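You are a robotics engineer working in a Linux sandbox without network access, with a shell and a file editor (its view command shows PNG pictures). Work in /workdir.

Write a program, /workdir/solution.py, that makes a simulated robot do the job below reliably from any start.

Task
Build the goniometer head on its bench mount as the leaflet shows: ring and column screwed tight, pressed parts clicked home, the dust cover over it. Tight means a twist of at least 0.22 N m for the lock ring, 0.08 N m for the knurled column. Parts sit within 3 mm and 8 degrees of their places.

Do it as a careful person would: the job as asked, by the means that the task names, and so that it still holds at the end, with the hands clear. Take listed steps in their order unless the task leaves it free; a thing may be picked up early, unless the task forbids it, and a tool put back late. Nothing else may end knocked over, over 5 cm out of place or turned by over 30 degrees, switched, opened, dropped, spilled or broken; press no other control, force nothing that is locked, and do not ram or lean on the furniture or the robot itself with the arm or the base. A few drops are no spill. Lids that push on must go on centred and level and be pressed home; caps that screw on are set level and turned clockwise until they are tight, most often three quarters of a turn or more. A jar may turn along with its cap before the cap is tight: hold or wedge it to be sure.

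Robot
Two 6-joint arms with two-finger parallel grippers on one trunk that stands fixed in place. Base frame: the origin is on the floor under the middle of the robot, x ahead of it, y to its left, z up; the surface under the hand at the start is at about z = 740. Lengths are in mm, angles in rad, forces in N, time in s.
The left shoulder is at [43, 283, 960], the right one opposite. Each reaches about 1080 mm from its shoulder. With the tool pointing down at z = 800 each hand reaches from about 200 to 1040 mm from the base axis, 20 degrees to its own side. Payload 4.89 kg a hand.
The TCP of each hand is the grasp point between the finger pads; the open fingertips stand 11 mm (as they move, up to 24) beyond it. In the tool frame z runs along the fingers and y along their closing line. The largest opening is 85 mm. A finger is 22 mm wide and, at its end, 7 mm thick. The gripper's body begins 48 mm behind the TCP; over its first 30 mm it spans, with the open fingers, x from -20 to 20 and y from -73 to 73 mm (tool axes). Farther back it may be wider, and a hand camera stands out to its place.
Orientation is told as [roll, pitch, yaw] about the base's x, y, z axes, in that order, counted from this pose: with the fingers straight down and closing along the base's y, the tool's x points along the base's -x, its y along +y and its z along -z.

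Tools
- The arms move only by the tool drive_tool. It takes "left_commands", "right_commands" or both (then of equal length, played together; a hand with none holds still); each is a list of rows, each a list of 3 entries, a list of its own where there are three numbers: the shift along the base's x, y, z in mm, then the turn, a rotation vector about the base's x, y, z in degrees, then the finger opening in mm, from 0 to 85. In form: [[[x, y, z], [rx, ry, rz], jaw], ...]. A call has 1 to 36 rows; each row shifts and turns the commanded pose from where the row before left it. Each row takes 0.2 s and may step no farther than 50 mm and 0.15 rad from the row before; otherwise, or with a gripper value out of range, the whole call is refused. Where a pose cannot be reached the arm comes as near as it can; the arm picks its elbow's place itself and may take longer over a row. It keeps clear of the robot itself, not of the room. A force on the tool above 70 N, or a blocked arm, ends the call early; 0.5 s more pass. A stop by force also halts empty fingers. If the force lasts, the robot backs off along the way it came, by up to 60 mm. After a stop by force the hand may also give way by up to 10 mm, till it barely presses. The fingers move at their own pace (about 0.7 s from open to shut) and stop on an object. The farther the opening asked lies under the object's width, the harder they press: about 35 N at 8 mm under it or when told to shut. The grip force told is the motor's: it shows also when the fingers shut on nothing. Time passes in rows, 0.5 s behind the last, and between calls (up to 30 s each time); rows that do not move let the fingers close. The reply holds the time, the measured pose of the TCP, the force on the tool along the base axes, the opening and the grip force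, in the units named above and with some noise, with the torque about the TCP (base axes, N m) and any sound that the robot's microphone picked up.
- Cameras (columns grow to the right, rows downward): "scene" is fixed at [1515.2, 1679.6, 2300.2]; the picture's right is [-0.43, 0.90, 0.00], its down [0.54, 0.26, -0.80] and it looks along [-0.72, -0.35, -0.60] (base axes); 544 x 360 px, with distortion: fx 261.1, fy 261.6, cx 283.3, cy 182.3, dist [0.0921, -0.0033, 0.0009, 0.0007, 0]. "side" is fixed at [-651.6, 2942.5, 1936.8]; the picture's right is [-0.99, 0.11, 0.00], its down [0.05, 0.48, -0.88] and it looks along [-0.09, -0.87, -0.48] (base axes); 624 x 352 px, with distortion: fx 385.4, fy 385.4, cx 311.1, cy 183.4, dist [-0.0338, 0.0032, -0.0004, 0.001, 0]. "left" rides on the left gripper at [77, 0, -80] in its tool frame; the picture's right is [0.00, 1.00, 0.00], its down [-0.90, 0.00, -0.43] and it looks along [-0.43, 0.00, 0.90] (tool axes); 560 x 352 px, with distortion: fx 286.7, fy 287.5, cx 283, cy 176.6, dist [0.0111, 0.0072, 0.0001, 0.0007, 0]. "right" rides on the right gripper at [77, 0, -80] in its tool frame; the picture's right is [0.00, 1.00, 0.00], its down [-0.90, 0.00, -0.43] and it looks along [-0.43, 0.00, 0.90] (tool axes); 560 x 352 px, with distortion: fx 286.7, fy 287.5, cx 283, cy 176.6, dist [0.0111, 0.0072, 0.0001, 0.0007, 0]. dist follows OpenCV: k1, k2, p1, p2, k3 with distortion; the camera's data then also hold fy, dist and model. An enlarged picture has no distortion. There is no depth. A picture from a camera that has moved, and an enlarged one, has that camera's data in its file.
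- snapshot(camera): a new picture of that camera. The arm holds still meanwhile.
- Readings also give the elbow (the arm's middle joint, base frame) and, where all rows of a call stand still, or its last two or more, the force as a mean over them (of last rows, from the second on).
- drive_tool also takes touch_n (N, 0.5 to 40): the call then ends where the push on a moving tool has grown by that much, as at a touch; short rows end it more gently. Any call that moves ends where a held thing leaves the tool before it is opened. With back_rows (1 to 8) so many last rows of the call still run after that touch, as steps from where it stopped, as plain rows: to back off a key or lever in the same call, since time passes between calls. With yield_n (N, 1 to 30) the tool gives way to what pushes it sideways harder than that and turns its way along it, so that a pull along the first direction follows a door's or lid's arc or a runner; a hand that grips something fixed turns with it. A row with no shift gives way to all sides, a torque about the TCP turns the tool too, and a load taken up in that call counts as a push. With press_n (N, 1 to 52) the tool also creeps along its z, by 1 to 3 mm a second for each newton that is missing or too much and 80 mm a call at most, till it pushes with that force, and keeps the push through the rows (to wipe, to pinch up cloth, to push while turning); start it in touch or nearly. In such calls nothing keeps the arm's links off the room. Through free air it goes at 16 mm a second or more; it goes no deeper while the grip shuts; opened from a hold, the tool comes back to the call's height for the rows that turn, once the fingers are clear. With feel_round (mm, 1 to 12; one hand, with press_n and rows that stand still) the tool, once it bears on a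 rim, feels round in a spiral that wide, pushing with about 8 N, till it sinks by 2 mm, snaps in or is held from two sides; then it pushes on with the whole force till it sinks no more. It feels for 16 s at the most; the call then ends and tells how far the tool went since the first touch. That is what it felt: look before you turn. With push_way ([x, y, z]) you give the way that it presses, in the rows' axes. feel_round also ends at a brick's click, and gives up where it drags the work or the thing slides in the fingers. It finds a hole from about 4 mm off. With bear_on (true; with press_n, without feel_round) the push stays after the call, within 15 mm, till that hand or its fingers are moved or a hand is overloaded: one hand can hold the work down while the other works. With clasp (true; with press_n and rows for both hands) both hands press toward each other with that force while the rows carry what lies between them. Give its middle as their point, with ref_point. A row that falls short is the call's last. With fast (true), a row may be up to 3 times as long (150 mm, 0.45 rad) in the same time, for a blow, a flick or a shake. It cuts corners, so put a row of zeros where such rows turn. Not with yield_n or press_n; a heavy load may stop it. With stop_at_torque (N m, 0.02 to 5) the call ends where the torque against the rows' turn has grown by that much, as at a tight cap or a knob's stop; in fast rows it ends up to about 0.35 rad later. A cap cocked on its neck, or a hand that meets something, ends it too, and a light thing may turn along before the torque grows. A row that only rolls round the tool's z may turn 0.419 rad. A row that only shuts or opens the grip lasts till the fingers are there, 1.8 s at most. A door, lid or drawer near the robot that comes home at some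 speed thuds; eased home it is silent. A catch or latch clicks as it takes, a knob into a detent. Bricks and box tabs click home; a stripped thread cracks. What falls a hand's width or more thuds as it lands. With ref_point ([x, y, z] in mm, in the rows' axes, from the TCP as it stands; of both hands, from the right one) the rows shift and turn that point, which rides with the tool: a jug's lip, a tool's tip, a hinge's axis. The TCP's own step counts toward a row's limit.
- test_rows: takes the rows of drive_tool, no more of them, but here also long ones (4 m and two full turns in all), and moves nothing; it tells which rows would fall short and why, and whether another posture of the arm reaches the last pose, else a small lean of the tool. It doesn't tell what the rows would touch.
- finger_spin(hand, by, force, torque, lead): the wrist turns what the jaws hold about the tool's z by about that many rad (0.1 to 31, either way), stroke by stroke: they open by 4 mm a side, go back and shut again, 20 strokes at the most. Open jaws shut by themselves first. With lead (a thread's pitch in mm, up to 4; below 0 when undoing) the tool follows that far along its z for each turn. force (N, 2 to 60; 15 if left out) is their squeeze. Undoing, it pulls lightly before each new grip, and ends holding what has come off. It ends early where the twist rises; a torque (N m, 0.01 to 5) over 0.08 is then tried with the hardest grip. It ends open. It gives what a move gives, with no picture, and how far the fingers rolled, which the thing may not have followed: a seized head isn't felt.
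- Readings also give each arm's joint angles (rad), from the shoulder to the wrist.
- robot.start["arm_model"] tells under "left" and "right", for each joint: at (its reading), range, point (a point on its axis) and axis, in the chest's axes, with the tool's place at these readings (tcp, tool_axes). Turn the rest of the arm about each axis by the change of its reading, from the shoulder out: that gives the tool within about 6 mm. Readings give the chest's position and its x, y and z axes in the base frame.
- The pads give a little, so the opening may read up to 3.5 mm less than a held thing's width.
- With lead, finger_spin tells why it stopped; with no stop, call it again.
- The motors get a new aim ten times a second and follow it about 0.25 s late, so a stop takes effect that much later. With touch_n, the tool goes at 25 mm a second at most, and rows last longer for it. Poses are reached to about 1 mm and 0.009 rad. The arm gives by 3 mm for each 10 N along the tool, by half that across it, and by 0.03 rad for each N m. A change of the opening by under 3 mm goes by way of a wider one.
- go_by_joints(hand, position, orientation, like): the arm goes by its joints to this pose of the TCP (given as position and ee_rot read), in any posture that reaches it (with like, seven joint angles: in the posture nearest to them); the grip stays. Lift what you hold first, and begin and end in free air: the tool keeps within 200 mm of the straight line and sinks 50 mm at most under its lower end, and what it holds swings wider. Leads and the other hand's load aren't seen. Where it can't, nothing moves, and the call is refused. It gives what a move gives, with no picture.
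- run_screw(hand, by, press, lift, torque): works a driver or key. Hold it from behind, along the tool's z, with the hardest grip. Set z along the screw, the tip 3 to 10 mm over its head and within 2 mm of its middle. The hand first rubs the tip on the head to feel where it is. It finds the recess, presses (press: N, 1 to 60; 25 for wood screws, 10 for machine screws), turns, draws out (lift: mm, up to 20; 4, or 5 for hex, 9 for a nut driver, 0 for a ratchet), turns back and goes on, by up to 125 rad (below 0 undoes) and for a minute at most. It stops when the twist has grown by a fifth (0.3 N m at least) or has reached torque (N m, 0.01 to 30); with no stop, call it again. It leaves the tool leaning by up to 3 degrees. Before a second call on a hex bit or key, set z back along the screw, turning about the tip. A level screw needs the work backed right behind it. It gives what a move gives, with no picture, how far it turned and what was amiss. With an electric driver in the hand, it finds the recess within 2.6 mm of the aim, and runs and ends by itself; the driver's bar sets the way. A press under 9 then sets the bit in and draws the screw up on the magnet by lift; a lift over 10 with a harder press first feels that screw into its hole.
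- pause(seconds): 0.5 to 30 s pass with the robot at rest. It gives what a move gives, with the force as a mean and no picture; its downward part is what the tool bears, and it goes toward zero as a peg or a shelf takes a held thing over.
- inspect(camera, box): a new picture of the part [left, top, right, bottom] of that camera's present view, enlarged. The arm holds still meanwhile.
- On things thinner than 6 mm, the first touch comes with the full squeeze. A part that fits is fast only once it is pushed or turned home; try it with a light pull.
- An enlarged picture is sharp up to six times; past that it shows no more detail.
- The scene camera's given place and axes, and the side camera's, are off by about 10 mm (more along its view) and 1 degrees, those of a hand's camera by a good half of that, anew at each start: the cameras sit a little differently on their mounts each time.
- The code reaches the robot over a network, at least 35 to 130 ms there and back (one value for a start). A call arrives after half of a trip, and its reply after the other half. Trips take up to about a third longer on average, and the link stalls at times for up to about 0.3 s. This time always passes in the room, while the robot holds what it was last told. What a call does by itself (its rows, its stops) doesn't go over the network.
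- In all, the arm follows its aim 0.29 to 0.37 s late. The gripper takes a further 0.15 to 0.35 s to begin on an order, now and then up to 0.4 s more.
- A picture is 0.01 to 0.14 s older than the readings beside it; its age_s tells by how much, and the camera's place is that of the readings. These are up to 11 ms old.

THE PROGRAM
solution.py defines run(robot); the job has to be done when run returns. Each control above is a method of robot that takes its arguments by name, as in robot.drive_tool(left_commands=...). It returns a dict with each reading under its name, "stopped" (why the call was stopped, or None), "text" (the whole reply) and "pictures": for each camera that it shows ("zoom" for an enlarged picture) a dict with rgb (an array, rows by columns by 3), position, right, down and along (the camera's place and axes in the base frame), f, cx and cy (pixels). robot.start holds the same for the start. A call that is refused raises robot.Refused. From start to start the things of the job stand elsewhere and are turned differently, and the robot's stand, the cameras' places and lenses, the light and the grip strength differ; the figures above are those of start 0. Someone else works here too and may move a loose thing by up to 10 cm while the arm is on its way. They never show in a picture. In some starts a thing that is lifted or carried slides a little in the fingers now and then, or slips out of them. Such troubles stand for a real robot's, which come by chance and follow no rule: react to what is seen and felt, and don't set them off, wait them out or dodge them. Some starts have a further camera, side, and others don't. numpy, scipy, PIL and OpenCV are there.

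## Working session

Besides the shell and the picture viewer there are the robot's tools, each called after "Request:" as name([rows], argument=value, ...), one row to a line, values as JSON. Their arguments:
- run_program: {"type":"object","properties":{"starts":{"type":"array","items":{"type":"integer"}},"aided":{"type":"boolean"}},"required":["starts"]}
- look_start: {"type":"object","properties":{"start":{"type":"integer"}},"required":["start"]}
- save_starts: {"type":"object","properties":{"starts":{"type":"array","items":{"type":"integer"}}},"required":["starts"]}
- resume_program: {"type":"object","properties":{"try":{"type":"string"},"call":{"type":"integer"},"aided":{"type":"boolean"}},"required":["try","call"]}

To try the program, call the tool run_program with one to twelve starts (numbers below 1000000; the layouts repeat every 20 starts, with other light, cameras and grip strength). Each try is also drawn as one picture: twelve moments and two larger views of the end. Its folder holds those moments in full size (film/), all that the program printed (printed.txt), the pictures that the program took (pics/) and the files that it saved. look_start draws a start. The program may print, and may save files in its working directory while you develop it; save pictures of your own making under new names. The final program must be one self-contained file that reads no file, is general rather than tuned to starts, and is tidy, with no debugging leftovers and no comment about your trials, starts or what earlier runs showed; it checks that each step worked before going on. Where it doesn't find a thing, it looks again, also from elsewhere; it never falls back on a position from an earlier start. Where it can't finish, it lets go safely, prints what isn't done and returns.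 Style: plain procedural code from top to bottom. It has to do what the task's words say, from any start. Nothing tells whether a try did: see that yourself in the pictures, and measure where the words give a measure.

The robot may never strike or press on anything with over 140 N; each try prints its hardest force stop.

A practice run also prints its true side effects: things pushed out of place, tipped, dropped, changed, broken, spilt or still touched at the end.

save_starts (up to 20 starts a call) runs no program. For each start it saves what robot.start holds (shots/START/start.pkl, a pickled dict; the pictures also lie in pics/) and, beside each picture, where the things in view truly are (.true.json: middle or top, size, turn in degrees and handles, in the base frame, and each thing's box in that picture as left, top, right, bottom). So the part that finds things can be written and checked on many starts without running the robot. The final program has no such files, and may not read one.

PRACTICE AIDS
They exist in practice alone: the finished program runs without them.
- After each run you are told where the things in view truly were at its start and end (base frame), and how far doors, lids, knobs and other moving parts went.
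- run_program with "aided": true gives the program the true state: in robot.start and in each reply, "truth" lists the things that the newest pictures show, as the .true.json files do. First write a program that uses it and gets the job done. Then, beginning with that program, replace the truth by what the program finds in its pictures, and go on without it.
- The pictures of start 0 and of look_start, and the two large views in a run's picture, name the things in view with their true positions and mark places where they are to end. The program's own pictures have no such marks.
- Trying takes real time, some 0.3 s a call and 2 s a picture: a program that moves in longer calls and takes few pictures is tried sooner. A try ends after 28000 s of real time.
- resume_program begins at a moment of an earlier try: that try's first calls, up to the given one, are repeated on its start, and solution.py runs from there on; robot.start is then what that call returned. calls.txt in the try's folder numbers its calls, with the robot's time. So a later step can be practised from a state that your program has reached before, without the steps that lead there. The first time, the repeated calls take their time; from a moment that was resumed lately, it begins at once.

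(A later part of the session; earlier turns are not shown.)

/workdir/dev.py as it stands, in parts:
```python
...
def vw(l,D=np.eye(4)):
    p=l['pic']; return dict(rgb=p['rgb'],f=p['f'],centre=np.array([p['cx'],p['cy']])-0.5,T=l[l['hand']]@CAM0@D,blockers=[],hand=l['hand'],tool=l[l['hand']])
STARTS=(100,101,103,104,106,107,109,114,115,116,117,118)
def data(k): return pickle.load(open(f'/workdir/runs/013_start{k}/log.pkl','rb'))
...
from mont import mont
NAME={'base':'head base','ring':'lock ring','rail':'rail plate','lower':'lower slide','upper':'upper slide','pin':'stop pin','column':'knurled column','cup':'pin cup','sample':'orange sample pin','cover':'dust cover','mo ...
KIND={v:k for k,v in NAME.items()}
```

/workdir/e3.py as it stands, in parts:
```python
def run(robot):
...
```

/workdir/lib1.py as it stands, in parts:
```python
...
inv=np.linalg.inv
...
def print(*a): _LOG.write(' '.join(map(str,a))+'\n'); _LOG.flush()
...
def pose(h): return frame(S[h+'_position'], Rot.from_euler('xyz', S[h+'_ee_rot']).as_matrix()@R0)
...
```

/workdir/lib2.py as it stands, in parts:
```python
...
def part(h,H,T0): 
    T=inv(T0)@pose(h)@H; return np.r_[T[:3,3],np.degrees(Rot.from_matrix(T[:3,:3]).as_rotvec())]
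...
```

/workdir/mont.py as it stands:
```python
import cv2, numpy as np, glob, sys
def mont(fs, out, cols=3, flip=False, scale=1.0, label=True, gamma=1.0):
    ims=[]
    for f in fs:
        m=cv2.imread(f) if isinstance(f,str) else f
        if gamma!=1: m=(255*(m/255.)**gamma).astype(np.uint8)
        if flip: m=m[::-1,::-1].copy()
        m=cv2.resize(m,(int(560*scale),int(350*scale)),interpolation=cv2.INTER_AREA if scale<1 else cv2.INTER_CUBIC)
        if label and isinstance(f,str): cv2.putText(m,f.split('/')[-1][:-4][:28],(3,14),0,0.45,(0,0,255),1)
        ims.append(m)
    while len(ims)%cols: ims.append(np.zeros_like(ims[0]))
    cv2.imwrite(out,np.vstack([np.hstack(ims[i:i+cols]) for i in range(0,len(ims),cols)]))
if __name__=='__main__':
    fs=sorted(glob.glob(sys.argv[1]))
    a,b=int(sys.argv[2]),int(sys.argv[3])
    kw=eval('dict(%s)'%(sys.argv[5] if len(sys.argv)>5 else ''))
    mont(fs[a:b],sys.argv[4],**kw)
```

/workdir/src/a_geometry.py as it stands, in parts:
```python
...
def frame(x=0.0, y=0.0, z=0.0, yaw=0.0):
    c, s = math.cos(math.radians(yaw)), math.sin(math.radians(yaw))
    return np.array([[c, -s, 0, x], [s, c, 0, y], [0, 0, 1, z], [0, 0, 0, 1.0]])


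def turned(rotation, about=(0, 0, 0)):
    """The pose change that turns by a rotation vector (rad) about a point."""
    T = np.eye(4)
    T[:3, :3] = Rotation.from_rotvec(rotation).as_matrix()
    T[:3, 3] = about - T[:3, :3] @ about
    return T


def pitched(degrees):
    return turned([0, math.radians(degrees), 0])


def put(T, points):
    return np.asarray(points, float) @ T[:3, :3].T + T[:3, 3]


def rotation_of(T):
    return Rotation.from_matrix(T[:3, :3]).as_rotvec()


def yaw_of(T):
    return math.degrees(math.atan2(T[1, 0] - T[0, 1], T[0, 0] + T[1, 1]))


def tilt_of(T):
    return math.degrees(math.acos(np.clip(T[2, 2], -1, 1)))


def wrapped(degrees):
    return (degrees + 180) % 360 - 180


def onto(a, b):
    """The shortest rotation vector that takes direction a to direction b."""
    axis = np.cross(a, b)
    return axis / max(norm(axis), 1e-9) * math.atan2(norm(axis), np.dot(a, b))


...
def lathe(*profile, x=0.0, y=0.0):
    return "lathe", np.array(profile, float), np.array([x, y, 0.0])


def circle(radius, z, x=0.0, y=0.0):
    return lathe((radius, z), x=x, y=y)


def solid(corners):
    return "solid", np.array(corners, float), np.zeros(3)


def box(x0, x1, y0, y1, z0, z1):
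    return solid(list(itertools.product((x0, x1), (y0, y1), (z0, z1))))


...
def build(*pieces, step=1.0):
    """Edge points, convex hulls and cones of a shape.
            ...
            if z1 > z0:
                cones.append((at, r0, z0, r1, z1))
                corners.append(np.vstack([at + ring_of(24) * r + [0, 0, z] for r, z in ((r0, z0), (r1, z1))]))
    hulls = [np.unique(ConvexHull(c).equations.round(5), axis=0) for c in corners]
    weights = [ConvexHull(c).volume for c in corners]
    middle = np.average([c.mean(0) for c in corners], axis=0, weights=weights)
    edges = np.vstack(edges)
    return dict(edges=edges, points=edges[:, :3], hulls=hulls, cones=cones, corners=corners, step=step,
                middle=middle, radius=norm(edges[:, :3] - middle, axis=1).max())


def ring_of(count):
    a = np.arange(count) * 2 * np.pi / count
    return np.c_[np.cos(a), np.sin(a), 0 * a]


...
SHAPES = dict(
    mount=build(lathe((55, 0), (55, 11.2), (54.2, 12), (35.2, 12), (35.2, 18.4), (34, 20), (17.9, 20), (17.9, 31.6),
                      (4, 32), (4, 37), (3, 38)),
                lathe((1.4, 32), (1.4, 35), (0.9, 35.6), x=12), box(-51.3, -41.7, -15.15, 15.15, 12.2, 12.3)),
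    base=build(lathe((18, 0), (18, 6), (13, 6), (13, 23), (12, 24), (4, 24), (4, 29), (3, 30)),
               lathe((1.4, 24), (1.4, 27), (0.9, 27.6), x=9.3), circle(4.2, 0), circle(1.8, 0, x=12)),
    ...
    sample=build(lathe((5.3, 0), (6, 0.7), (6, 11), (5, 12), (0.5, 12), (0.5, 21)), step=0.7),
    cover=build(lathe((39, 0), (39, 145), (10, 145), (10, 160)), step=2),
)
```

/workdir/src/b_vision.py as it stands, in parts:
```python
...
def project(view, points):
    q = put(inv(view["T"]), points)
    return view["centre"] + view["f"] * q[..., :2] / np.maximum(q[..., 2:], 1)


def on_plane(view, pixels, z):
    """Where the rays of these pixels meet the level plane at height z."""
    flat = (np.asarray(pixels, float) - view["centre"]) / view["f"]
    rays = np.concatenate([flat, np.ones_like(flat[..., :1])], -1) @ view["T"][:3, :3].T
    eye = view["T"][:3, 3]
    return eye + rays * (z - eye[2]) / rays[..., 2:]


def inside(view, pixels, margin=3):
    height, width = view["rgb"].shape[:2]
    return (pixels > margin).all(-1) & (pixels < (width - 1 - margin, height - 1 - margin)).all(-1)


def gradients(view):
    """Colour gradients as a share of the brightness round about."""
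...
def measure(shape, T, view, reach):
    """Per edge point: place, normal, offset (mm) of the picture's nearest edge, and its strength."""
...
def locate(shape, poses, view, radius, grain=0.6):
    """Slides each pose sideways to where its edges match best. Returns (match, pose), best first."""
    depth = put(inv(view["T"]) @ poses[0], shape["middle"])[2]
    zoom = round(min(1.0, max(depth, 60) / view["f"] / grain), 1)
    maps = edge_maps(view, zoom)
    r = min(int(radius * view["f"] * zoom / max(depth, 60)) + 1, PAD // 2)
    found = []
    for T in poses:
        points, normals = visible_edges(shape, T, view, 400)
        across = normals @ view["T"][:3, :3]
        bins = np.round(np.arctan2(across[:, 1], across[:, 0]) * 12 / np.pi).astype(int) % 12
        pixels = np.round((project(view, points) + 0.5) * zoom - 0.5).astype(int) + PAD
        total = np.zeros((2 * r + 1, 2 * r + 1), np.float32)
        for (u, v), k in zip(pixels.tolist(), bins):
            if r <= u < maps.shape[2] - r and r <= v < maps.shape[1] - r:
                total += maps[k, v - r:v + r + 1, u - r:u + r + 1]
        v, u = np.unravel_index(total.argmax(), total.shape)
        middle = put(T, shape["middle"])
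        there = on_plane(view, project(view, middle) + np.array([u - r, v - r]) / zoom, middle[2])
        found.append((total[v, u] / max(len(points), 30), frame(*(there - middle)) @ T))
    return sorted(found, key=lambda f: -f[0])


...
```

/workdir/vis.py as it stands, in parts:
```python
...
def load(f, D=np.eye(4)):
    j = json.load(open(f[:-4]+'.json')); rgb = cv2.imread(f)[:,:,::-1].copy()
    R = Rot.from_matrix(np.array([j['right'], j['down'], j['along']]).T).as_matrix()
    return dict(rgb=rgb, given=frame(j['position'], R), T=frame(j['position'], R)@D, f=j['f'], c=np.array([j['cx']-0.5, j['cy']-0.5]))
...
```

```bash
cd /workdir && python3 - <<'E'
s=open('src/a_geometry.py').read()
s=s.replace('''    cover=build(lathe((39, 0), (39, 145), (10, 145), (10, 160)), step=2),
)
''','''    cover=build(lathe((39, 0), (39, 145), (10, 145), (10, 160)), step=2),
    leaflet=build(solid([(x + d, y, z) for x, z in ((0, 0), (96, 265)) for d in (0, 1) for y in (-210, 210)]), step=4),
    board=build(box(-110, 150, -310, 310, -8, 0), box(-30, 70, 298, 310, 0, 16), box(-30, 70, -310, -298, 0, 16),
                box(-74, -56, -180, -100, 0, 8), box(-72.5, -57.5, 125.5, 160.5, 0, 8),
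                lathe((2.5, 0), (2.5, 6), x=15, y=-120), lathe((2.5, 0), (2.5, 6), x=15, y=-190),
                lathe((8.5, 0), (8.5, 12), x=-50, y=-250), step=2),
)
KEY = build(lathe((1.4, 24), (1.4, 27), (0.9, 27.6), x=9.3), step=0.3)
ROUND = ("mount", "base", "ring", "pin", "column", "cup", "sample", "cover")
COLOUR = dict(mount="dark", base="grey", ring="gold", rail="grey", lower="blue", upper="red", pin="dark",
              column="gold", cup="dark", sample="orange", cover="dark")
TABLE_Z, BOARD_Z = 740.0, 748.0
PAD = 130
''')
open('src/a_geometry.py','w').write(s)
E
cat > src/c_finding.py <<'E'


# ---------------------------------------------------------------- what is where

scenery = {}   # board, leaflet
built = {}     # the mount and what is fitted to it
loose = {}     # parts that lie about


def kind_of(name):
    return name.rstrip("12")


def ground(points):
    """Height of the table, the board and its fittings, or the mount, under these points."""
    heights = np.full(len(points), TABLE_Z)
    if "board" in scenery:
        local = put(inv(scenery["board"]), points)[:, :2]
        for corners in SHAPES["board"]["corners"]:
            low, high = corners.min(0), corners.max(0)
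            heights[((local > low[:2]) & (local < high[:2])).all(1)] = BOARD_Z + high[2]
        distance = norm(points[:, :2] - built["mount"][:2, 3], axis=1)
        heights[distance < 55] = BOARD_Z + 12
        heights[distance < 35] = BOARD_Z + 20
    return heights


def settled(shape, T, rounds=2):
    """The pose in which a part comes to rest near this one."""
    for _ in range(rounds):
        points, middle = put(T, shape["points"]), put(T, shape["middle"])
        lifts = np.c_[points[:, :2] - middle[:2], ground(points) - points[:, 2]]
        faces = ConvexHull(np.vstack([lifts, [0, 0, -999]])).equations
        faces = faces[faces[:, 2] > 0.05]
        a, b, c, d = faces[np.argmax(faces[:, 3] / faces[:, 2])]
        T = frame(z=-d / c) @ turned(onto([0, 0, 1], [a, b, c]), middle) @ T
    return T


def resting_ways(kind):
    """The orientations in which a part can lie on a flat surface, upright first."""
    shape = SHAPES[kind]
    if "ways" not in shape:
        starts = [pitched(a) for a in (0, 90, 180)]
        if kind not in ROUND:
            starts += [pitched(90) @ frame(yaw=a) for a in (90, 180, 270)]
        shape["ways"] = []
        for T in starts:
            T = settled(shape, T, 6)
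            T[:3, 3] -= put(T, shape["middle"]) * [1, 1, 0] + [0, 0, TABLE_Z]
            shape["ways"].append(T)
    return shape["ways"]


def guesses(kind, view, pixel, upright):
    """Poses in which a part of this kind would show at that pixel."""
    shape, poses = SHAPES[kind], []
    if kind == "cover" and upright:
        knob = on_plane(view, pixel, BOARD_Z + 155)
        return [turned(0.16 * a, knob) @ frame(*knob[:2], BOARD_Z - 3) for a in [np.zeros(3), *ring_of(8)]]
    for way in resting_ways(kind)[:1] if upright else resting_ways(kind)[1:]:
        spot = on_plane(view, pixel, BOARD_Z + put(way, shape["middle"])[2])
        uneven = kind != "mount" and np.ptp(ground(spot + ring_of(16) * (shape["radius"] + 3))) > 0
        symmetric = kind in ROUND and kind != "mount" and abs(way[2, 2]) > 0.99
        for yaw in range(0, 1 if symmetric else 180 if kind == "upper" and upright else 360, 12):
            T = frame(*spot[:2], BOARD_Z if kind == "mount" else ground(spot[None])[0], yaw) @ way
            tries = [T]
            for shift in ring_of(4) * 7 if uneven else ():
                tipped = frame(*-shift) @ settled(shape, frame(*shift) @ T)
                if all(norm(rotation_of(tipped @ inv(other))) > 0.12 for other in tries):
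                    tries.append(tipped)
            poses += tries
    return poses


def colours(view):
    if "colours" not in view:
        smooth = cv2.GaussianBlur(view["rgb"].astype(np.float32) / 255, (0, 0), 1.2)
        hue, strength, light = cv2.split(cv2.cvtColor(smooth, cv2.COLOR_RGB2HSV))
        light /= np.percentile(light, 70)
        view["colours"] = dict(
            gold=(hue > 30) & (hue < 52) & (strength > 0.42), orange=(hue > 15) & (hue < 32) & (strength > 0.65),
            red=((hue < 15) | (hue > 345)) & (strength > 0.45), blue=(hue > 205) & (hue < 240) & (strength > 0.42),
            dark=(light < 0.56) & (strength < 0.4), grey=(light > 0.36) & (strength < 0.36))
    return view["colours"]


def colour_match(kind, T, views):
    """1 where the part's outline is well filled with its colour."""
    shares = []
    for view in views:
        mask = np.zeros(view["rgb"].shape[:2], np.uint8)
        for corners in SHAPES[kind]["corners"][-1 if kind == "cover" else 0:]:
            pixels = project(view, put(T, corners)).clip(-9999, 9999).astype(np.int32)
            cv2.fillConvexPoly(mask, cv2.convexHull(pixels), 1)
        shares.append(colours(view)[COLOUR[kind]][mask > 0].sum() / max(mask.sum(), 1))
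    return min(1.0, max(shares) / 0.6)


def spots(kind, view):
    """Pixels round which something of this kind may lie."""
    height = BOARD_Z + (155 if kind == "cover" else 12)
    per_mm = view["f"] / max(view["T"][2, 3] - height, 100)
    if COLOUR[kind] == "grey":
        gx, gy = gradients(view)
        size = np.maximum(norm(np.dstack([gx, gy]), axis=2, keepdims=True), 0.03)
        xx, xy, yy = (cv2.GaussianBlur((a * b / size ** 2).sum(2), (0, 0), 8 * per_mm)
                      for a, b in ((gx, gx), (gx, gy), (gy, gy)))
        worth, least = (xx + yy) / 2 - np.hypot((xx - yy) / 2, xy), 0.03
        worth *= cv2.blur(colours(view)["grey"].astype(np.float32), (int(16 * per_mm),) * 2) > 0.7
    else:
        across = 2 * int(3 * per_mm) + 1
        mask = cv2.morphologyEx(colours(view)[COLOUR[kind]].astype(np.uint8), cv2.MORPH_OPEN,
                                cv2.getStructuringElement(cv2.MORPH_ELLIPSE, (across, across)))
        sigma = per_mm * dict(mount=30, ring=16, cover=7).get(kind, 0.4 * SHAPES[kind]["radius"])
        worth, least = cv2.GaussianBlur(mask.astype(np.float32), (0, 0), sigma), 0.15
    window = np.ones((int(20 * per_mm) | 1,) * 2, np.uint8)
    peaks = np.argwhere((worth >= cv2.dilate(worth, window)) & (worth > least))[:, ::-1]
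    return [(pixel, on_plane(view, pixel, height)) for pixel in peaks[:200].astype(float)]


def may_lie_at(point, kind):
    if kind == "mount":
        return True
    x, y, _ = put(inv(scenery["leaflet"]), point) if "leaflet" in scenery else (-99, 0, 0)
    return norm(point[:2] - built["mount"][:2, 3]) > 30 and (x < (40 if kind == "cover" else 8) or abs(y) > 215)


def refined(kind, T, views):
    """Fits a guess of a loose part. Returns how well it matches, and the pose."""
    shape = SHAPES[kind]
    if kind == "mount":
        T, match = fit(shape, T, views, (20, 20, 8, 0.002, 0.002, 1))
    elif kind == "cover":
        T, match = fit(shape, T, views, (20, 20, 1, 0.1, 0.1, 0.1), (8, 5, 3, 2, 1.2, 1.2))
    else:
        T, match = fit(shape, T, views, (20, 20, 0.3, 0.02, 0.02, 1), (3, 2, 1.2))
        tries = [fit(shape, start, views, (20, 20, slack, slack / 10, slack / 10, 1), (1.5, 1.0, 0.6, 0.6))
                 for start, slack in ((settled(shape, T), 0.02), (T, 1.0))]
        T, match = max((tries[0][0], tries[0][1]), (tries[1][0], 0.9 * tries[1][1]), key=lambda f: f[1])
    return match * colour_match(kind, T, views), T


def sightings(kind, views, near=None, within=60):
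    """Everything in the first view that looks like this kind of part: (match, pose), best first."""
    found = []
    for pixel, point in spots(kind, views[0]):
        if not may_lie_at(point, kind) or near is not None and norm(point[:2] - near[:2]) > within:
            continue
        best = (0.0, None)
        for upright in (True, False) if kind != "mount" else (True,):
            rough = locate(SHAPES[kind], guesses(kind, views[0], pixel, upright), views[0], 0.4 * min(SHAPES[kind]["radius"], 45) + 4)
            for worth, T in rough[:4]:
                if worth > max(0.1, 0.75 * rough[0][0]):
                    match, T = refined(kind, T, views)
                    best = max(best, (match * (1 if upright else 0.9), T), key=lambda f: f[0])
            if best[0] > 0.65:
                break
        if best[0] > 0.25:
            found.append(best)
    return sorted(found, key=lambda f: -f[0])


def stitched(tiles):
    """One view from four enlarged pictures taken from the same place, evened out in brightness."""
    images = []
    for i, tile in enumerate(tiles):
        height, width = tile["rgb"].shape[:2]
        shift = tiles[0]["centre"] - tile["centre"] - (i % 2 * width, i // 2 * height)
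        images.append(cv2.warpAffine(tile["rgb"].astype(np.float32) + 1, np.c_[np.eye(2), shift], (width, height),
                                     borderMode=cv2.BORDER_REPLICATE))
    rows = [np.hstack([a, b * np.median(a[:, -3] / b[:, 2], axis=0)]) for a, b in (images[:2], images[2:])]
    whole = np.vstack([rows[0], rows[1] * np.median(rows[0][-3] / rows[1][2], axis=0)])
    return dict(tiles[0], rgb=whole.clip(0, 255).astype(np.uint8))


def find_scenery(views):
    mount = built["mount"]
    scenery["board"] = fit(SHAPES["board"], mount, views, (20, 20, 0.01, 1e-4, 1e-4, 0.1), (6, 4, 2.5, 1.5, 1))[0]
    tries = []
    for view in views:
        poses = [mount @ frame(x, y, TABLE_Z - BOARD_Z, yaw) for x in (165, 205, 245) for y in range(-160, 161, 40)
                 for yaw in (-3, -1.5, 0, 1.5, 3)]
        poses = [T for T in poses if inside(view, project(view, put(T, SHAPES["leaflet"]["points"]))).sum() > 40]
        for _, T in locate(SHAPES["leaflet"], poses, view, 24, 1.2)[:4] if poses else ():
            tries.append(fit(SHAPES["leaflet"], T, views, (20, 20, 0.01, 1e-4, 1e-4, 0.1), (4, 2.5, 1.5, 1.2)))
    T, match = max(tries, key=lambda f: f[1], default=(None, 0))
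    if match > 0.3:
        scenery["leaflet"] = T
    return match
E
cat >> dev.py <<'E'
def truth_pose(t):
    n=KIND[t['name']]; o={'rail':(0,5),'lower':(-5,0)}.get(n,(0,0))
    return frame(*t['centre'][:2],t['foot_top_z'][0],t['yaw']+90)@frame(-o[0],-o[1])
def centre_of(kind,T):
    P=SHAPES[kind]['points']; return put(T,(P.min(0)+P.max(0))/2)
def survey(k,calibrated=True):
    L=data(k); Ds=pickle.load(open('/workdir/D.pkl','rb'))
    t=[vw(l,Ds[k,l['hand']] if calibrated else np.eye(4)) for l in L if l['tag']=='survey']
    return L,[stitched(t[i:i+4]) for i in range(0,16,4)]
E
cat > f1.py <<'E'
from dev import *
for k in STARTS:
    scenery.clear(); built.clear(); t0=time.time()
    L,vs=survey(k,False); tr={t['name']:t for t in L[-1]['truth']}
    f=sorted([s for v in vs for s in sightings('mount',[v])],key=lambda f:-f[0]); t1=time.time()
    Mt=truth_pose(tr['bench mount'])
    print(k,[('%.2f'%q,(T[:3,3]-Mt[:3,3]).round().tolist(),round(yaw_of(T))) for q,T in f[:4]],'%.1fs'%(t1-t0))
    L,vs=survey(k); built['mount']=Mt; q=find_scenery(vs); l=tr['goniometer head leaflet']
    print('    board',(inv(Mt)@scenery['board'])[:2,3],'leaf %.2f'%q,put(scenery['leaflet'],(96.5,0,0))[:2]-l['centre'][:2] if 'leaflet' in scenery else None,'%.1f'%(yaw_of(scenery.get('leaflet',Mt))-l['yaw']-90),'%.1fs'%(time.time()-t1))
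E
export OMP_NUM_THREADS=1 OPENBLAS_NUM_THREADS=1; python3 f1.py
```

```text
100 [('0.59', [-2.0, 2.0, 5.0], 0), ('0.53', [5.0, -9.0, -20.0], -1), ('0.47', [-1.0, -3.0, -11.0], 0)] 6.8s
    board [-0.62  0.09] leaf 0.66 [-40.07 -98.14] 2.1 1.1s
101 [('0.58', [6.0, 3.0, 3.0], 117), ('0.54', [-0.0, -9.0, -12.0], -10), ('0.51', [7.0, 3.0, 3.0], 0)] 8.3s
    board [-0.14 -0.12] leaf 0.83 [3.3  0.53] -0.2 1.2s
103 [('0.62', [5.0, -3.0, -5.0], 110), ('0.58', [6.0, -6.0, -1.0], 0), ('0.48', [6.0, -6.0, -5.0], -58)] 9.7s
    board [0.16 0.74] leaf 0.68 [ 2.58 -2.96] -0.2 1.2s
104 [('0.57', [-1.0, -11.0, 6.0], 0), ('0.45', [-1.0, -3.0, -3.0], -1)] 12.5s
    board [-0.57 -0.26] leaf 0.67 [ 2.4  -6.54] -0.1 1.6s
106 [('0.51', [2.0, -1.0, -3.0], 0), ('0.26', [2.0, -4.0, 6.0], 109)] 8.4s
    board [0.1  0.41] leaf 0.74 [-36.13   7.31] 1.8 1.7s
107 [('0.49', [-8.0, -2.0, 3.0], 0)] 11.7s
    board [-0.28  0.67] leaf 0.77 [2.31 0.34] -0.2 1.4s
109 [('0.56', [-1.0, 1.0, -1.0], 0)] 9.8s
    board [-0.65  0.21] leaf 0.76 [ -22.7  -116.75] 0.1 1.6s
114 [('0.64', [12.0, -3.0, -12.0], 1), ('0.46', [-11.0, 7.0, 7.0], 161)] 8.8s
    board [-0.23  0.3 ] leaf 0.70 [-31.61 -24.99] 0.2 1.3s
115 [('0.53', [3.0, -10.0, -0.0], 157), ('0.52', [4.0, -6.0, -10.0], 0)] 10.4s
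    board [-0.03  0.52] leaf 0.78 [ 3.32 -9.66] 0.3 1.5s
116 [('0.53', [1.0, 2.0, 3.0], -1)] 9.8s
    board [-0.13 -0.28] leaf 0.71 [ 2.88 -8.  ] -0.3 1.5s
117 [('0.73', [-1.0, 5.0, -14.0], 1), ('0.35', [-8.0, -10.0, 6.0], 99), ('0.29', [-7.0, -4.0, -4.0], 84)] 9.6s
    board [-0.06  1.67] leaf 0.72 [-22.88 -15.9 ] -1.9 1.4s
118 [('0.50', [-2.0, -1.0, -4.0], 1)] 7.0s
    board [-0.23  1.54] leaf 0.72 [-26.69 -58.02] -2.1 1.1s
```

```bash
cd /workdir && python3 - <<'E'
s=open('src/c_finding.py').read()
s=s.replace('''for x in (165, 205, 245) for y in range(-160, 161, 40)''','''for x in (180, 210, 240) for y in range(-150, 151, 30)''')
s=s.replace('''locate(SHAPES["leaflet"], poses, view, 24, 1.2)[:4]''','''locate(SHAPES["leaflet"], poses, view, 17, 1.2)[:6]''')
s=s.replace('''symmetric = kind in ROUND and kind != "mount" and abs(way[2, 2]) > 0.99''','''symmetric = kind in ROUND and abs(way[2, 2]) > 0.99''')
s=s.replace('''        T, match = fit(shape, T, views, (20, 20, 8, 0.002, 0.002, 1))
''','''        around = project(views[0], put(T, ring_of(360) * -46.5 + [0, 0, 12])).astype(np.float32)
        light = cv2.remap(views[0]["rgb"], around[None], None, cv2.INTER_LINEAR)[0].sum(1)
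        label = np.argmax(np.convolve(np.tile(light, 3), np.ones(37), "same")[360:720])
        T, match = fit(shape, T @ frame(yaw=label), views, (20, 20, 8, 0.002, 0.002, 1))
''')
open('src/c_finding.py','w').write(s)
E
export OMP_NUM_THREADS=1 OPENBLAS_NUM_THREADS=1; python3 f1.py
```

```text
100 [('0.59', [-2.0, 2.0, 5.0], 0), ('0.53', [5.0, -9.0, -20.0], -1), ('0.37', [-1.0, -3.0, -12.0], -10)] 8.8s
    board [-0.62  0.09] leaf 0.69 [-40.11 -77.7 ] 2.1 4.5s
101 [('0.61', [-0.0, -8.0, -12.0], 0), ('0.55', [6.0, 3.0, 3.0], 126), ('0.51', [7.0, 3.0, 3.0], 0)] 8.5s
    board [-0.14 -0.12] leaf 0.83 [3.3  0.53] -0.2 2.2s
103 [('0.58', [6.0, -6.0, -1.0], 0), ('0.53', [6.0, -6.0, -5.0], -1), ('0.51', [5.0, -3.0, -5.0], -101)] 8.2s
    board [0.16 0.74] leaf 0.69 [ 2.44 -9.71] -0.2 1.9s
104 [('0.57', [-1.0, -11.0, 6.0], 0), ('0.45', [-1.0, -3.0, -3.0], -1)] 9.4s
    board [-0.57 -0.26] leaf 0.75 [  2.32 -10.65] -0.1 1.9s
106 [('0.51', [2.0, -1.0, -3.0], 0)] 5.6s
    board [0.1  0.41] leaf 0.78 [ 4.15 -7.86] 0.2 1.6s
107 [('0.49', [-8.0, -2.0, 3.0], 0)] 7.4s
    board [-0.28  0.67] leaf 0.77 [2.31 0.33] -0.2 1.6s
109 [('0.56', [-1.0, 1.0, -1.0], 0), ('0.37', [10.0, -4.0, 6.0], 16)] 5.7s
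    board [-0.65  0.21] leaf 0.81 [-22.92   7.23] 0.1 1.3s
114 [('0.64', [12.0, -3.0, -12.0], 1)] 5.7s
    board [-0.23  0.3 ] leaf 0.67 [2.81 1.53] 0.0 1.4s
115 [('0.52', [4.0, -6.0, -10.0], 0), ('0.48', [3.0, -11.0, -0.0], -35)] 7.5s
    board [-0.03  0.52] leaf 0.78 [ 3.31 -9.47] 0.3 1.6s
116 [('0.53', [1.0, 2.0, 3.0], -1)] 6.1s
    board [-0.13 -0.28] leaf 0.71 [2.78 0.73] -0.3 1.4s
117 [('0.73', [-1.0, 5.0, -14.0], 1), ('0.35', [-7.0, -3.0, -4.0], 26), ('0.33', [-10.0, -8.0, 11.0], -1)] 6.1s
    board [-0.06  1.67] leaf 0.76 [4.74 1.39] 0.0 1.4s
118 [('0.50', [-2.0, -1.0, -4.0], 1), ('0.32', [4.0, 3.0, -5.0], 27)] 5.9s
    board [-0.23  1.54] leaf 0.72 [-26.69 -58.02] -2.1 1.4s
```

```bash
cd /workdir && python3 - <<'E'
s=open('src/c_finding.py').read()
a=s.index('    tries = []\n    for view in views:\n        poses = [mount @')
s=s[:a]+'''    shape, most = SHAPES["leaflet"], 40
    for view in views:
        poses = [mount @ frame(x, y, TABLE_Z - BOARD_Z, yaw) for x in (180, 210, 240) for y in range(-150, 151, 30)
                 for yaw in (-2, 0, 2)]
        poses = [T for T in poses if inside(view, project(view, put(T, shape["points"]))).sum() > 40]
        for _, T in locate(shape, poses, view, 17, 1.2)[:12] if poses else ():
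            T, match = fit(shape, T, views, (20, 20, 0.01, 1e-4, 1e-4, 0.1), (4, 2.5, 1.5, 1.2))
            matched = match ** 2 * sum(len(measure(shape, T, v, 1)[0]) for v in views)
            if matched > most and put(inv(mount), T[:3, 3])[0] > 162:
                scenery["leaflet"], most = T, matched
    return most
'''
open('src/c_finding.py','w').write(s)
E
cat > f1.py <<'E'
from dev import *
for k in STARTS:
    scenery.clear(); built.clear(); t1=time.time()
    L,vs=survey(k); tr={t['name']:t for t in L[-1]['truth']}; Mt=truth_pose(tr['bench mount'])
    built['mount']=Mt; q=find_scenery(vs); l=tr['goniometer head leaflet']
    print(k,'leaf %.2f'%q,put(scenery['leaflet'],(96.5,0,0))[:2]-l['centre'][:2] if 'leaflet' in scenery else None,'%.1f'%(yaw_of(scenery.get('leaflet',Mt))-l['yaw']-90),'%.1fs'%(time.time()-t1))
E
cat > f2.py <<'E'
from dev import *
ks=[int(a) for a in sys.argv[1:]] or STARTS
for k in ks:
    scenery.clear(); built.clear()
    L,vs=survey(k); tr={t['name']:t for t in L[-1]['truth']}; built['mount']=truth_pose(tr['bench mount']); find_scenery(vs)
    o=[]
    for kind in ('base','ring','rail','lower','upper','pin','column','cup','sample','cover'):
        t1=time.time(); f=sorted([s for v in vs for s in sightings(kind,[v])],key=lambda f:-f[0])
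        ts=[t for t in L[-1]['truth'] if t['name']==NAME[kind]]
        d=lambda T,t:norm(centre_of(kind,T)[:2]-t['centre'][:2])
        good=[max([(q,d(T,t),tilt_of(T)-t['tilt']) for q,T in f if d(T,t)<12],default=(0,0,0)) for t in ts]
        bad=max([(q,*T[:2,3]) for q,T in f if all(d(T,t)>=12 for t in ts)],default=None)
        o.append('%s %s%s %.0fs'%(kind,' '.join('%.2f/%.0f/%.0f'%g for g in good),' BAD %.2f(%d,%d)'%bad if bad else '',time.time()-t1))
    print(k,' | '.join(o),flush=True)
E
export OMP_NUM_THREADS=1 OPENBLAS_NUM_THREADS=1; python3 f1.py; (timeout 500 python3 f2.py 100 101 103 104 106 107 > o1.txt 2>&1 &  timeout 500 python3 f2.py 109 114 115 116 117 118 > o2.txt 2>&1; wait); cat o1.txt o2.txt
```

```text
100 leaf 127.61 [ 4.11 -1.73] 0.3 2.6s
101 leaf 170.32 [3.3  0.53] -0.2 1.8s
103 leaf 115.72 [ 2.44 -9.71] -0.2 2.5s
104 leaf 145.51 [ 2.36 -8.79] -0.1 2.5s
106 leaf 129.28 [ 4.16 -7.83] 0.2 2.4s
107 leaf 140.99 [2.31 0.33] -0.2 2.6s
109 leaf 108.36 [3.51 9.59] -0.1 2.4s
114 leaf 94.76 [2.81 1.53] 0.0 2.1s
115 leaf 150.38 [ 3.31 -9.47] 0.3 1.9s
116 leaf 72.20 [ 1.7  -6.81] 0.3 2.0s
117 leaf 115.20 [ 4.91 -4.75] -0.0 2.2s
118 leaf 136.33 [ 4.14 -0.44] -0.2 2.2s
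```

```bash
cd /workdir && cat > f3.py <<'E'
from dev import *
import cProfile,pstats
L,vs=survey(100); tr={t['name']:t for t in L[-1]['truth']}; built['mount']=truth_pose(tr['bench mount']); find_scenery(vs)
for kind in ('base','ring','rail','lower','upper','pin','column','cup','sample','cover'):
    t=time.time(); s=[[p for px,p in spots(kind,v) if may_lie_at(p,kind)] for v in vs]; print(kind,[len(x) for x in s],'%.1f'%(time.time()-t),[round(tilt_of(w)) for w in resting_ways(kind)],len(SHAPES[kind]['points']),flush=True)
cProfile.run("sightings('lower',[vs[0]]);sightings('pin',[vs[1]])",'p.out'); pstats.Stats('p.out').sort_stats('cumtime').print_stats(14)
E
export OMP_NUM_THREADS=1 OPENBLAS_NUM_THREADS=1; timeout 300 python3 f3.py | cut -c1-150
```

```text
base [27, 20, 15, 16] 1.6 [0, 106, 180] 621
ring [1, 1, 0, 0] 0.5 [0, 90, 180] 824
rail [27, 20, 15, 16] 1.2 [0, 90, 175, 90, 90, 90] 802
lower [1, 0, 0, 0] 0.4 [0, 90, 175, 90, 90, 90] 1154
upper [1, 0, 0, 0] 0.3 [0, 90, 180, 90, 90, 90] 664
pin [15, 7, 9, 12] 0.3 [0, 90, 180] 187
column [2, 1, 1, 3] 0.2 [0, 90, 180] 557
cup [200, 200, 14, 13] 0.2 [0, 90, 180] 398
sample [0, 1, 0, 1] 0.2 [0, 90, 180] 229
cover [14, 4, 5, 6] 0.4 [0, 90, 180] 306
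Mon Dec 21 21:13:11 2026    p.out

         1250662 function calls in 10.395 seconds

   Ordered by: cumulative time
   List reduced from 214 to 14 due to restriction <14>

   ncalls  tottime  percall  cumtime  percall filename:lineno(function)
        1    0.000    0.000   10.395   10.395 {built-in method builtins.exec}
        1    0.000    0.000   10.395   10.395 <string>:1(<module>)
        2    0.001    0.001   10.394    5.197 <string>:500(sightings)
       15    0.817    0.054    5.177    0.345 <string>:304(locate)
       15    0.035    0.002    3.456    0.230 <string>:408(guesses)
      791    1.688    0.002    3.005    0.004 <string>:381(settled)
       15    0.532    0.035    2.956    0.197 <string>:291(edge_maps)
    76046    1.869    0.000    1.869    0.000 {method 'reduce' of 'numpy.ufunc' objects}
     1090    0.304    0.000    1.681    0.002 <string>:213(visible_edges)
       31    0.001    0.000    1.606    0.052 <string>:482(refined)
       93    0.029    0.000    1.424    0.015 <string>:276(fit)
      341    0.158    0.000    1.021    0.003 <string>:238(measure)
     1980    0.301    0.000    0.769    0.000 <string>:367(ground)
```

```bash
cd /workdir && python3 - <<'E'
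s=open('src/c_finding.py').read()
a=s.index('def colour_match'); b=s.index('def may_lie_at')
s=s[:a]+'''def silhouette(view, pieces):
    """The pixels covered by (corners, pose) pieces."""
    mask = np.zeros(view["rgb"].shape[:2], np.uint8)
    for corners, T in pieces:
        if put(inv(view["T"]) @ T, corners)[:, 2].min() > 30:
            cv2.fillConvexPoly(mask, cv2.convexHull(project(view, put(T, corners)).astype(np.int32)), 1)
    return mask


def colour_match(kind, T, views):
    """1 where the part's outline is well filled with its colour."""
    pieces = [(corners, T) for corners in SHAPES[kind]["corners"][-1 if kind == "cover" else 0:]]
    masks = [silhouette(view, pieces) > 0 for view in views]
    shares = [colours(view)[COLOUR[kind]][mask].sum() / max(mask.sum(), 1) for view, mask in zip(views, masks)]
    return min(1.0, max(shares) / 0.6)


def spots(kind, view):
    """Pixels, not explained by known things, round which this kind of part may lie; likeliest first."""
    height = BOARD_Z + (155 if kind == "cover" else 12)
    per_mm = view["f"] / max(view["T"][2, 3] - height, 100)
    disc = cv2.getStructuringElement(cv2.MORPH_ELLIPSE, (2 * int(3 * per_mm) + 1,) * 2)
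    known = [(corners, T) for name, T in {**built, **loose}.items() if name != "cover"
             for corners in SHAPES[kind_of(name)]["corners"] if COLOUR[kind] in ("grey", COLOUR[kind_of(name)])]
    if "board" in scenery and COLOUR[kind] in ("grey", "dark"):
        known += [(corners, scenery["board"]) for corners in SHAPES["board"]["corners"][1:]]
    free = 1 - silhouette(view, known if kind != "cover" else [])
    if COLOUR[kind] == "grey":
        gx, gy = gradients(view)
        free = cv2.erode(free & colours(view)["grey"], disc[::2, ::2])[..., None]
        size = np.maximum(norm(np.dstack([gx, gy]), axis=2, keepdims=True), 0.03)
        xx, xy, yy = (cv2.GaussianBlur((a * b * free / size ** 2).sum(2), (0, 0), 10 * per_mm)
                      for a, b in ((gx, gx), (gx, gy), (gy, gy)))
        worth, least = (xx + yy) / 2 - np.hypot((xx - yy) / 2, xy), 0.02
    else:
        mask = cv2.morphologyEx(free & colours(view)[COLOUR[kind]], cv2.MORPH_OPEN, disc)
        sigma = per_mm * dict(mount=30, ring=17, cover=8).get(kind, 0.45 * SHAPES[kind]["radius"])
        worth, least = cv2.GaussianBlur(mask.astype(np.float32), (0, 0), sigma), 0.15
    found = []
    for _ in range(30):
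        _, top, _, pixel = cv2.minMaxLoc(worth)
        if top < least:
            break
        if top >= worth[max(pixel[1] - 3, 0):pixel[1] + 4, max(pixel[0] - 3, 0):pixel[0] + 4].max() and top < 0.99:
            found.append((top, np.array(pixel, float), on_plane(view, pixel, height)))
        cv2.circle(worth, pixel, int(per_mm * max(14, 0.7 * min(SHAPES[kind]["radius"], 40))), 0, -1)
    return found


'''+s[b:]
open('src/c_finding.py','w').write(s)
E
python3 - <<'E'
s=open('/workdir/src/c_finding.py').read()
a=s.index('    found = []\n    for _ in range(30):'); b=s.index('def may_lie_at')
s=s[:a]+'''    window = np.ones((int(20 * per_mm) | 1,) * 2, np.uint8)
    peaks = ((worth >= cv2.dilate(worth, window)) & (worth > least)).astype(np.uint8)
    pixels = cv2.connectedComponentsWithStats(cv2.dilate(peaks, disc))[3][1:]
    return [(worth[int(v), int(u)], np.array([u, v]), on_plane(view, (u, v), height)) for u, v in pixels]


'''+s[b:]
a=s.index('def sightings'); b=s.index('def stitched')
s=s[:a]+'''def recognise(kind, views, near=None, together=False):
    """The best match for this kind of part in the views, and its pose. With together, all views count at once."""
    places = [(worth, pixel, view) for view in views for worth, pixel, point in spots(kind, view)
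              if may_lie_at(point, kind) and (near is None or norm(point[:2] - near[:2]) < 45)]
    places.sort(key=lambda place: -place[0])
    shape, best = SHAPES[kind], (0.0, None)
    for upright in (True,) if kind == "mount" else (True, False):
        for _, pixel, view in places[:12]:
            rough = locate(shape, guesses(kind, view, pixel, upright), view, 4 + 0.4 * min(shape["radius"], 45))
            for worth, T in rough[:4]:
                if worth > max(0.1, 0.75 * rough[0][0]):
                    match, T = refined(kind, T, views if together else [view])
                    best = max(best, (match * (1 if upright else 0.9), T), key=lambda f: f[0])
            if best[0] > SURE:
                return best
    return best


'''+s[b:]
s=s.replace('''        points, middle = put(T, shape["points"]), put(T, shape["middle"])''','''        points, middle = put(T, shape["points"][::2]), put(T, shape["middle"])''')
s=s.replace('''        for corners in SHAPES["board"]["corners"]:
            low, high = corners.min(0), corners.max(0)
            heights[((local > low[:2]) & (local < high[:2])).all(1)] = BOARD_Z + high[2]
''','''        x, y = local.T
        for low, high in SHAPES["board"]["bounds"]:
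            heights[(x > low[0]) & (x < high[0]) & (y > low[1]) & (y < high[1])] = BOARD_Z + high[2]
''')
open('/workdir/src/c_finding.py','w').write(s)
s=open('/workdir/src/a_geometry.py').read()
s=s.replace('''                middle=middle, radius''','''                bounds=[(c.min(0), c.max(0)) for c in corners], middle=middle,
                radius''')
s=s.replace('PAD = 130','PAD = 130\nSURE = 0.62')
open('/workdir/src/a_geometry.py','w').write(s)
s=open('/workdir/src/b_vision.py').read()
s=s.replace('''    zoom = round(min(1.0, max(depth, 60) / view["f"] / grain), 1)''','''    zoom = min(1.0, 1.5 ** round(math.log(max(depth, 60) / view["f"] / grain, 1.5)))''')
open('/workdir/src/b_vision.py','w').write(s)
E
cat > f2.py <<'E'
from dev import *
ks=[int(a) for a in sys.argv[1:]] or STARTS
for k in ks:
    scenery.clear(); built.clear(); loose.clear()
    L,vs=survey(k); tr={t['name']:t for t in L[-1]['truth']}; built['mount']=truth_pose(tr['bench mount']); find_scenery(vs)
    o=[]
    for name in ('cover','sample','lower','upper','ring','column','cup','pin1','pin2','base','rail'):
        kind=kind_of(name); t1=time.time(); q,T=recognise(kind,vs)
        if T is None: o.append(name+' NONE'); continue
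        t=min([t for t in L[-1]['truth'] if t['name']==NAME[kind]],key=lambda t:norm(centre_of(kind,T)[:2]-t['centre'][:2]))
        d=norm(centre_of(kind,T)[:2]-t['centre'][:2]); dt=tilt_of(T)-t['tilt']; dy=0 if kind in ROUND else wrapped(yaw_of(T)-t['yaw']-90)
        if kind=='upper': dy=wrapped(2*dy)/2
        o.append('%s %.2f%s %.0fs'%(name,q,' BAD(%.0f,%.0f,%.0f)'%(d,dt,dy) if d>3 or abs(dt)>5 or abs(dy)>5 else '',time.time()-t1))
        if q>0.3: loose[name]=T
    print(k,' | '.join(o),flush=True)
E
export OMP_NUM_THREADS=1 OPENBLAS_NUM_THREADS=1; (timeout 300 python3 f2.py 100 101 103 104 106 107 > o1.txt 2>&1 &  timeout 300 python3 f2.py 109 114 115 116 117 118 > o2.txt 2>&1; wait); cat o1.txt o2.txt
```

```text
100 cover 0.39 BAD(298,170,0) 12s | sample 0.66 0s | lower 0.57 1s | upper 0.71 BAD(1,0,-89) 1s | ring 0.64 1s | column 0.71 1s | cup 0.59 4s | pin1 0.61 BAD(5,180,0) 5s | pin2 0.58 BAD(584,0,0) 4s | base 0.58 8s | rail 0.56 37s
101 cover 0.75 4s | sample 0.56 BAD(3,175,0) 0s | lower 0.61 2s | upper 0.62 7s | ring 0.62 BAD(2,9,0) 5s | column 0.84 0s | cup 0.70 0s | pin1 0.83 3s | pin2 0.78 1s | base 0.69 2s | rail 0.60 BAD(2,16,1) 29s
103 cover 0.91 4s | sample 0.62 BAD(3,172,0) 0s | lower 0.66 1s | upper 0.66 BAD(2,-7,1) 1s | ring 0.66 1s | column 0.74 1s | cup 0.77 BAD(259,61,0) 8s | pin1 0.71 0s | pin2 0.71 0s | base 0.63 2s | rail 0.68 2s
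104 cover 0.89 3s | sample 0.56 BAD(5,174,0) 0s | lower 0.73 1s | upper 0.70 BAD(1,0,-89) 1s | ring 0.69 1s | column 0.73 0s | cup 0.63 BAD(1,5,0) 0s | pin1 0.57 8s | pin2 0.74 1s | base 0.59 15s | rail 0.63 3s
106 cover 0.25 BAD(215,7,0) 10s | sample 0.51 BAD(5,166,0) 2s | lower 0.80 BAD(0,9,1) 1s | upper 0.70 BAD(1,1,-89) 1s | ring 0.71 2s | column 0.68 0s | cup 0.69 2s | pin1 0.71 BAD(2,7,0) 5s | pin2 0.47 BAD(247,-80,0) 6s | base 0.68 2s | rail 0.69 BAD(3,6,0) 6s
107 cover 0.89 3s | sample 0.58 BAD(5,174,0) 0s | lower 0.63 BAD(2,8,1) 1s | upper 0.59 BAD(2,5,2) 4s | ring 0.71 1s | column 0.71 0s | cup 0.80 BAD(447,-90,0) 4s | pin1 0.68 0s | pin2 0.59 BAD(214,0,0) 6s | base 0.70 2s | rail 0.63 2s
109 cover 0.39 BAD(398,171,0) 10s | sample 0.62 0s | lower 0.50 1s | upper 0.69 BAD(1,0,-90) 1s | ring 0.66 1s | column 0.67 BAD(2,11,0) 0s | cup 0.71 BAD(1,6,0) 0s | pin1 0.67 1s | pin2 0.62 BAD(4,-21,0) 7s | base 0.70 1s | rail 0.52 BAD(1,178,152) 28s
114 cover 0.52 BAD(315,138,0) 16s | sample 0.55 BAD(6,170,0) 1s | lower 0.55 6s | upper 0.85 1s | ring 0.65 1s | column 0.44 3s | cup 0.78 1s | pin1 0.79 1s | pin2 0.62 BAD(6,3,0) 1s | base 0.57 BAD(2,8,0) 15s | rail 0.71 2s
115 cover 0.76 3s | sample 0.56 BAD(6,174,0) 0s | lower 0.60 9s | upper 0.65 BAD(1,0,-90) 1s | ring 0.83 1s | column 0.74 0s | cup 0.66 2s | pin1 0.76 1s | pin2 0.71 1s | base 0.57 BAD(1,174,0) 9s | rail 0.63 2s
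116 cover 0.43 BAD(404,9,0) 14s | sample 0.54 BAD(4,169,0) 1s | lower 0.50 5s | upper 0.59 2s | ring 0.66 1s | column 0.81 0s | cup 0.69 BAD(1,6,0) 0s | pin1 0.51 BAD(2,-15,0) 8s | pin2 0.50 BAD(437,0,0) 7s | base 0.72 2s | rail 0.50 BAD(5,5,1) 31s
117 cover 0.82 3s | sample 0.71 0s | lower 0.56 10s | upper 0.75 BAD(1,10,-89) 0s | ring 0.60 1s | column 0.71 0s | cup 0.67 1s | pin1 0.67 1s | pin2 0.70 1s | base 0.61 9s | rail 0.64 2s
118 cover 0.75 4s | sample 0.64 0s | lower 0.72 1s | upper 0.72 BAD(1,15,-90) 0s | ring 0.61 6s | column 0.78 0s | cup 0.69 BAD(540,0,0) 1s | pin1 0.82 1s | pin2 0.60 BAD(518,0,0) 5s | base 0.63 2s | rail 0.64 1s
```

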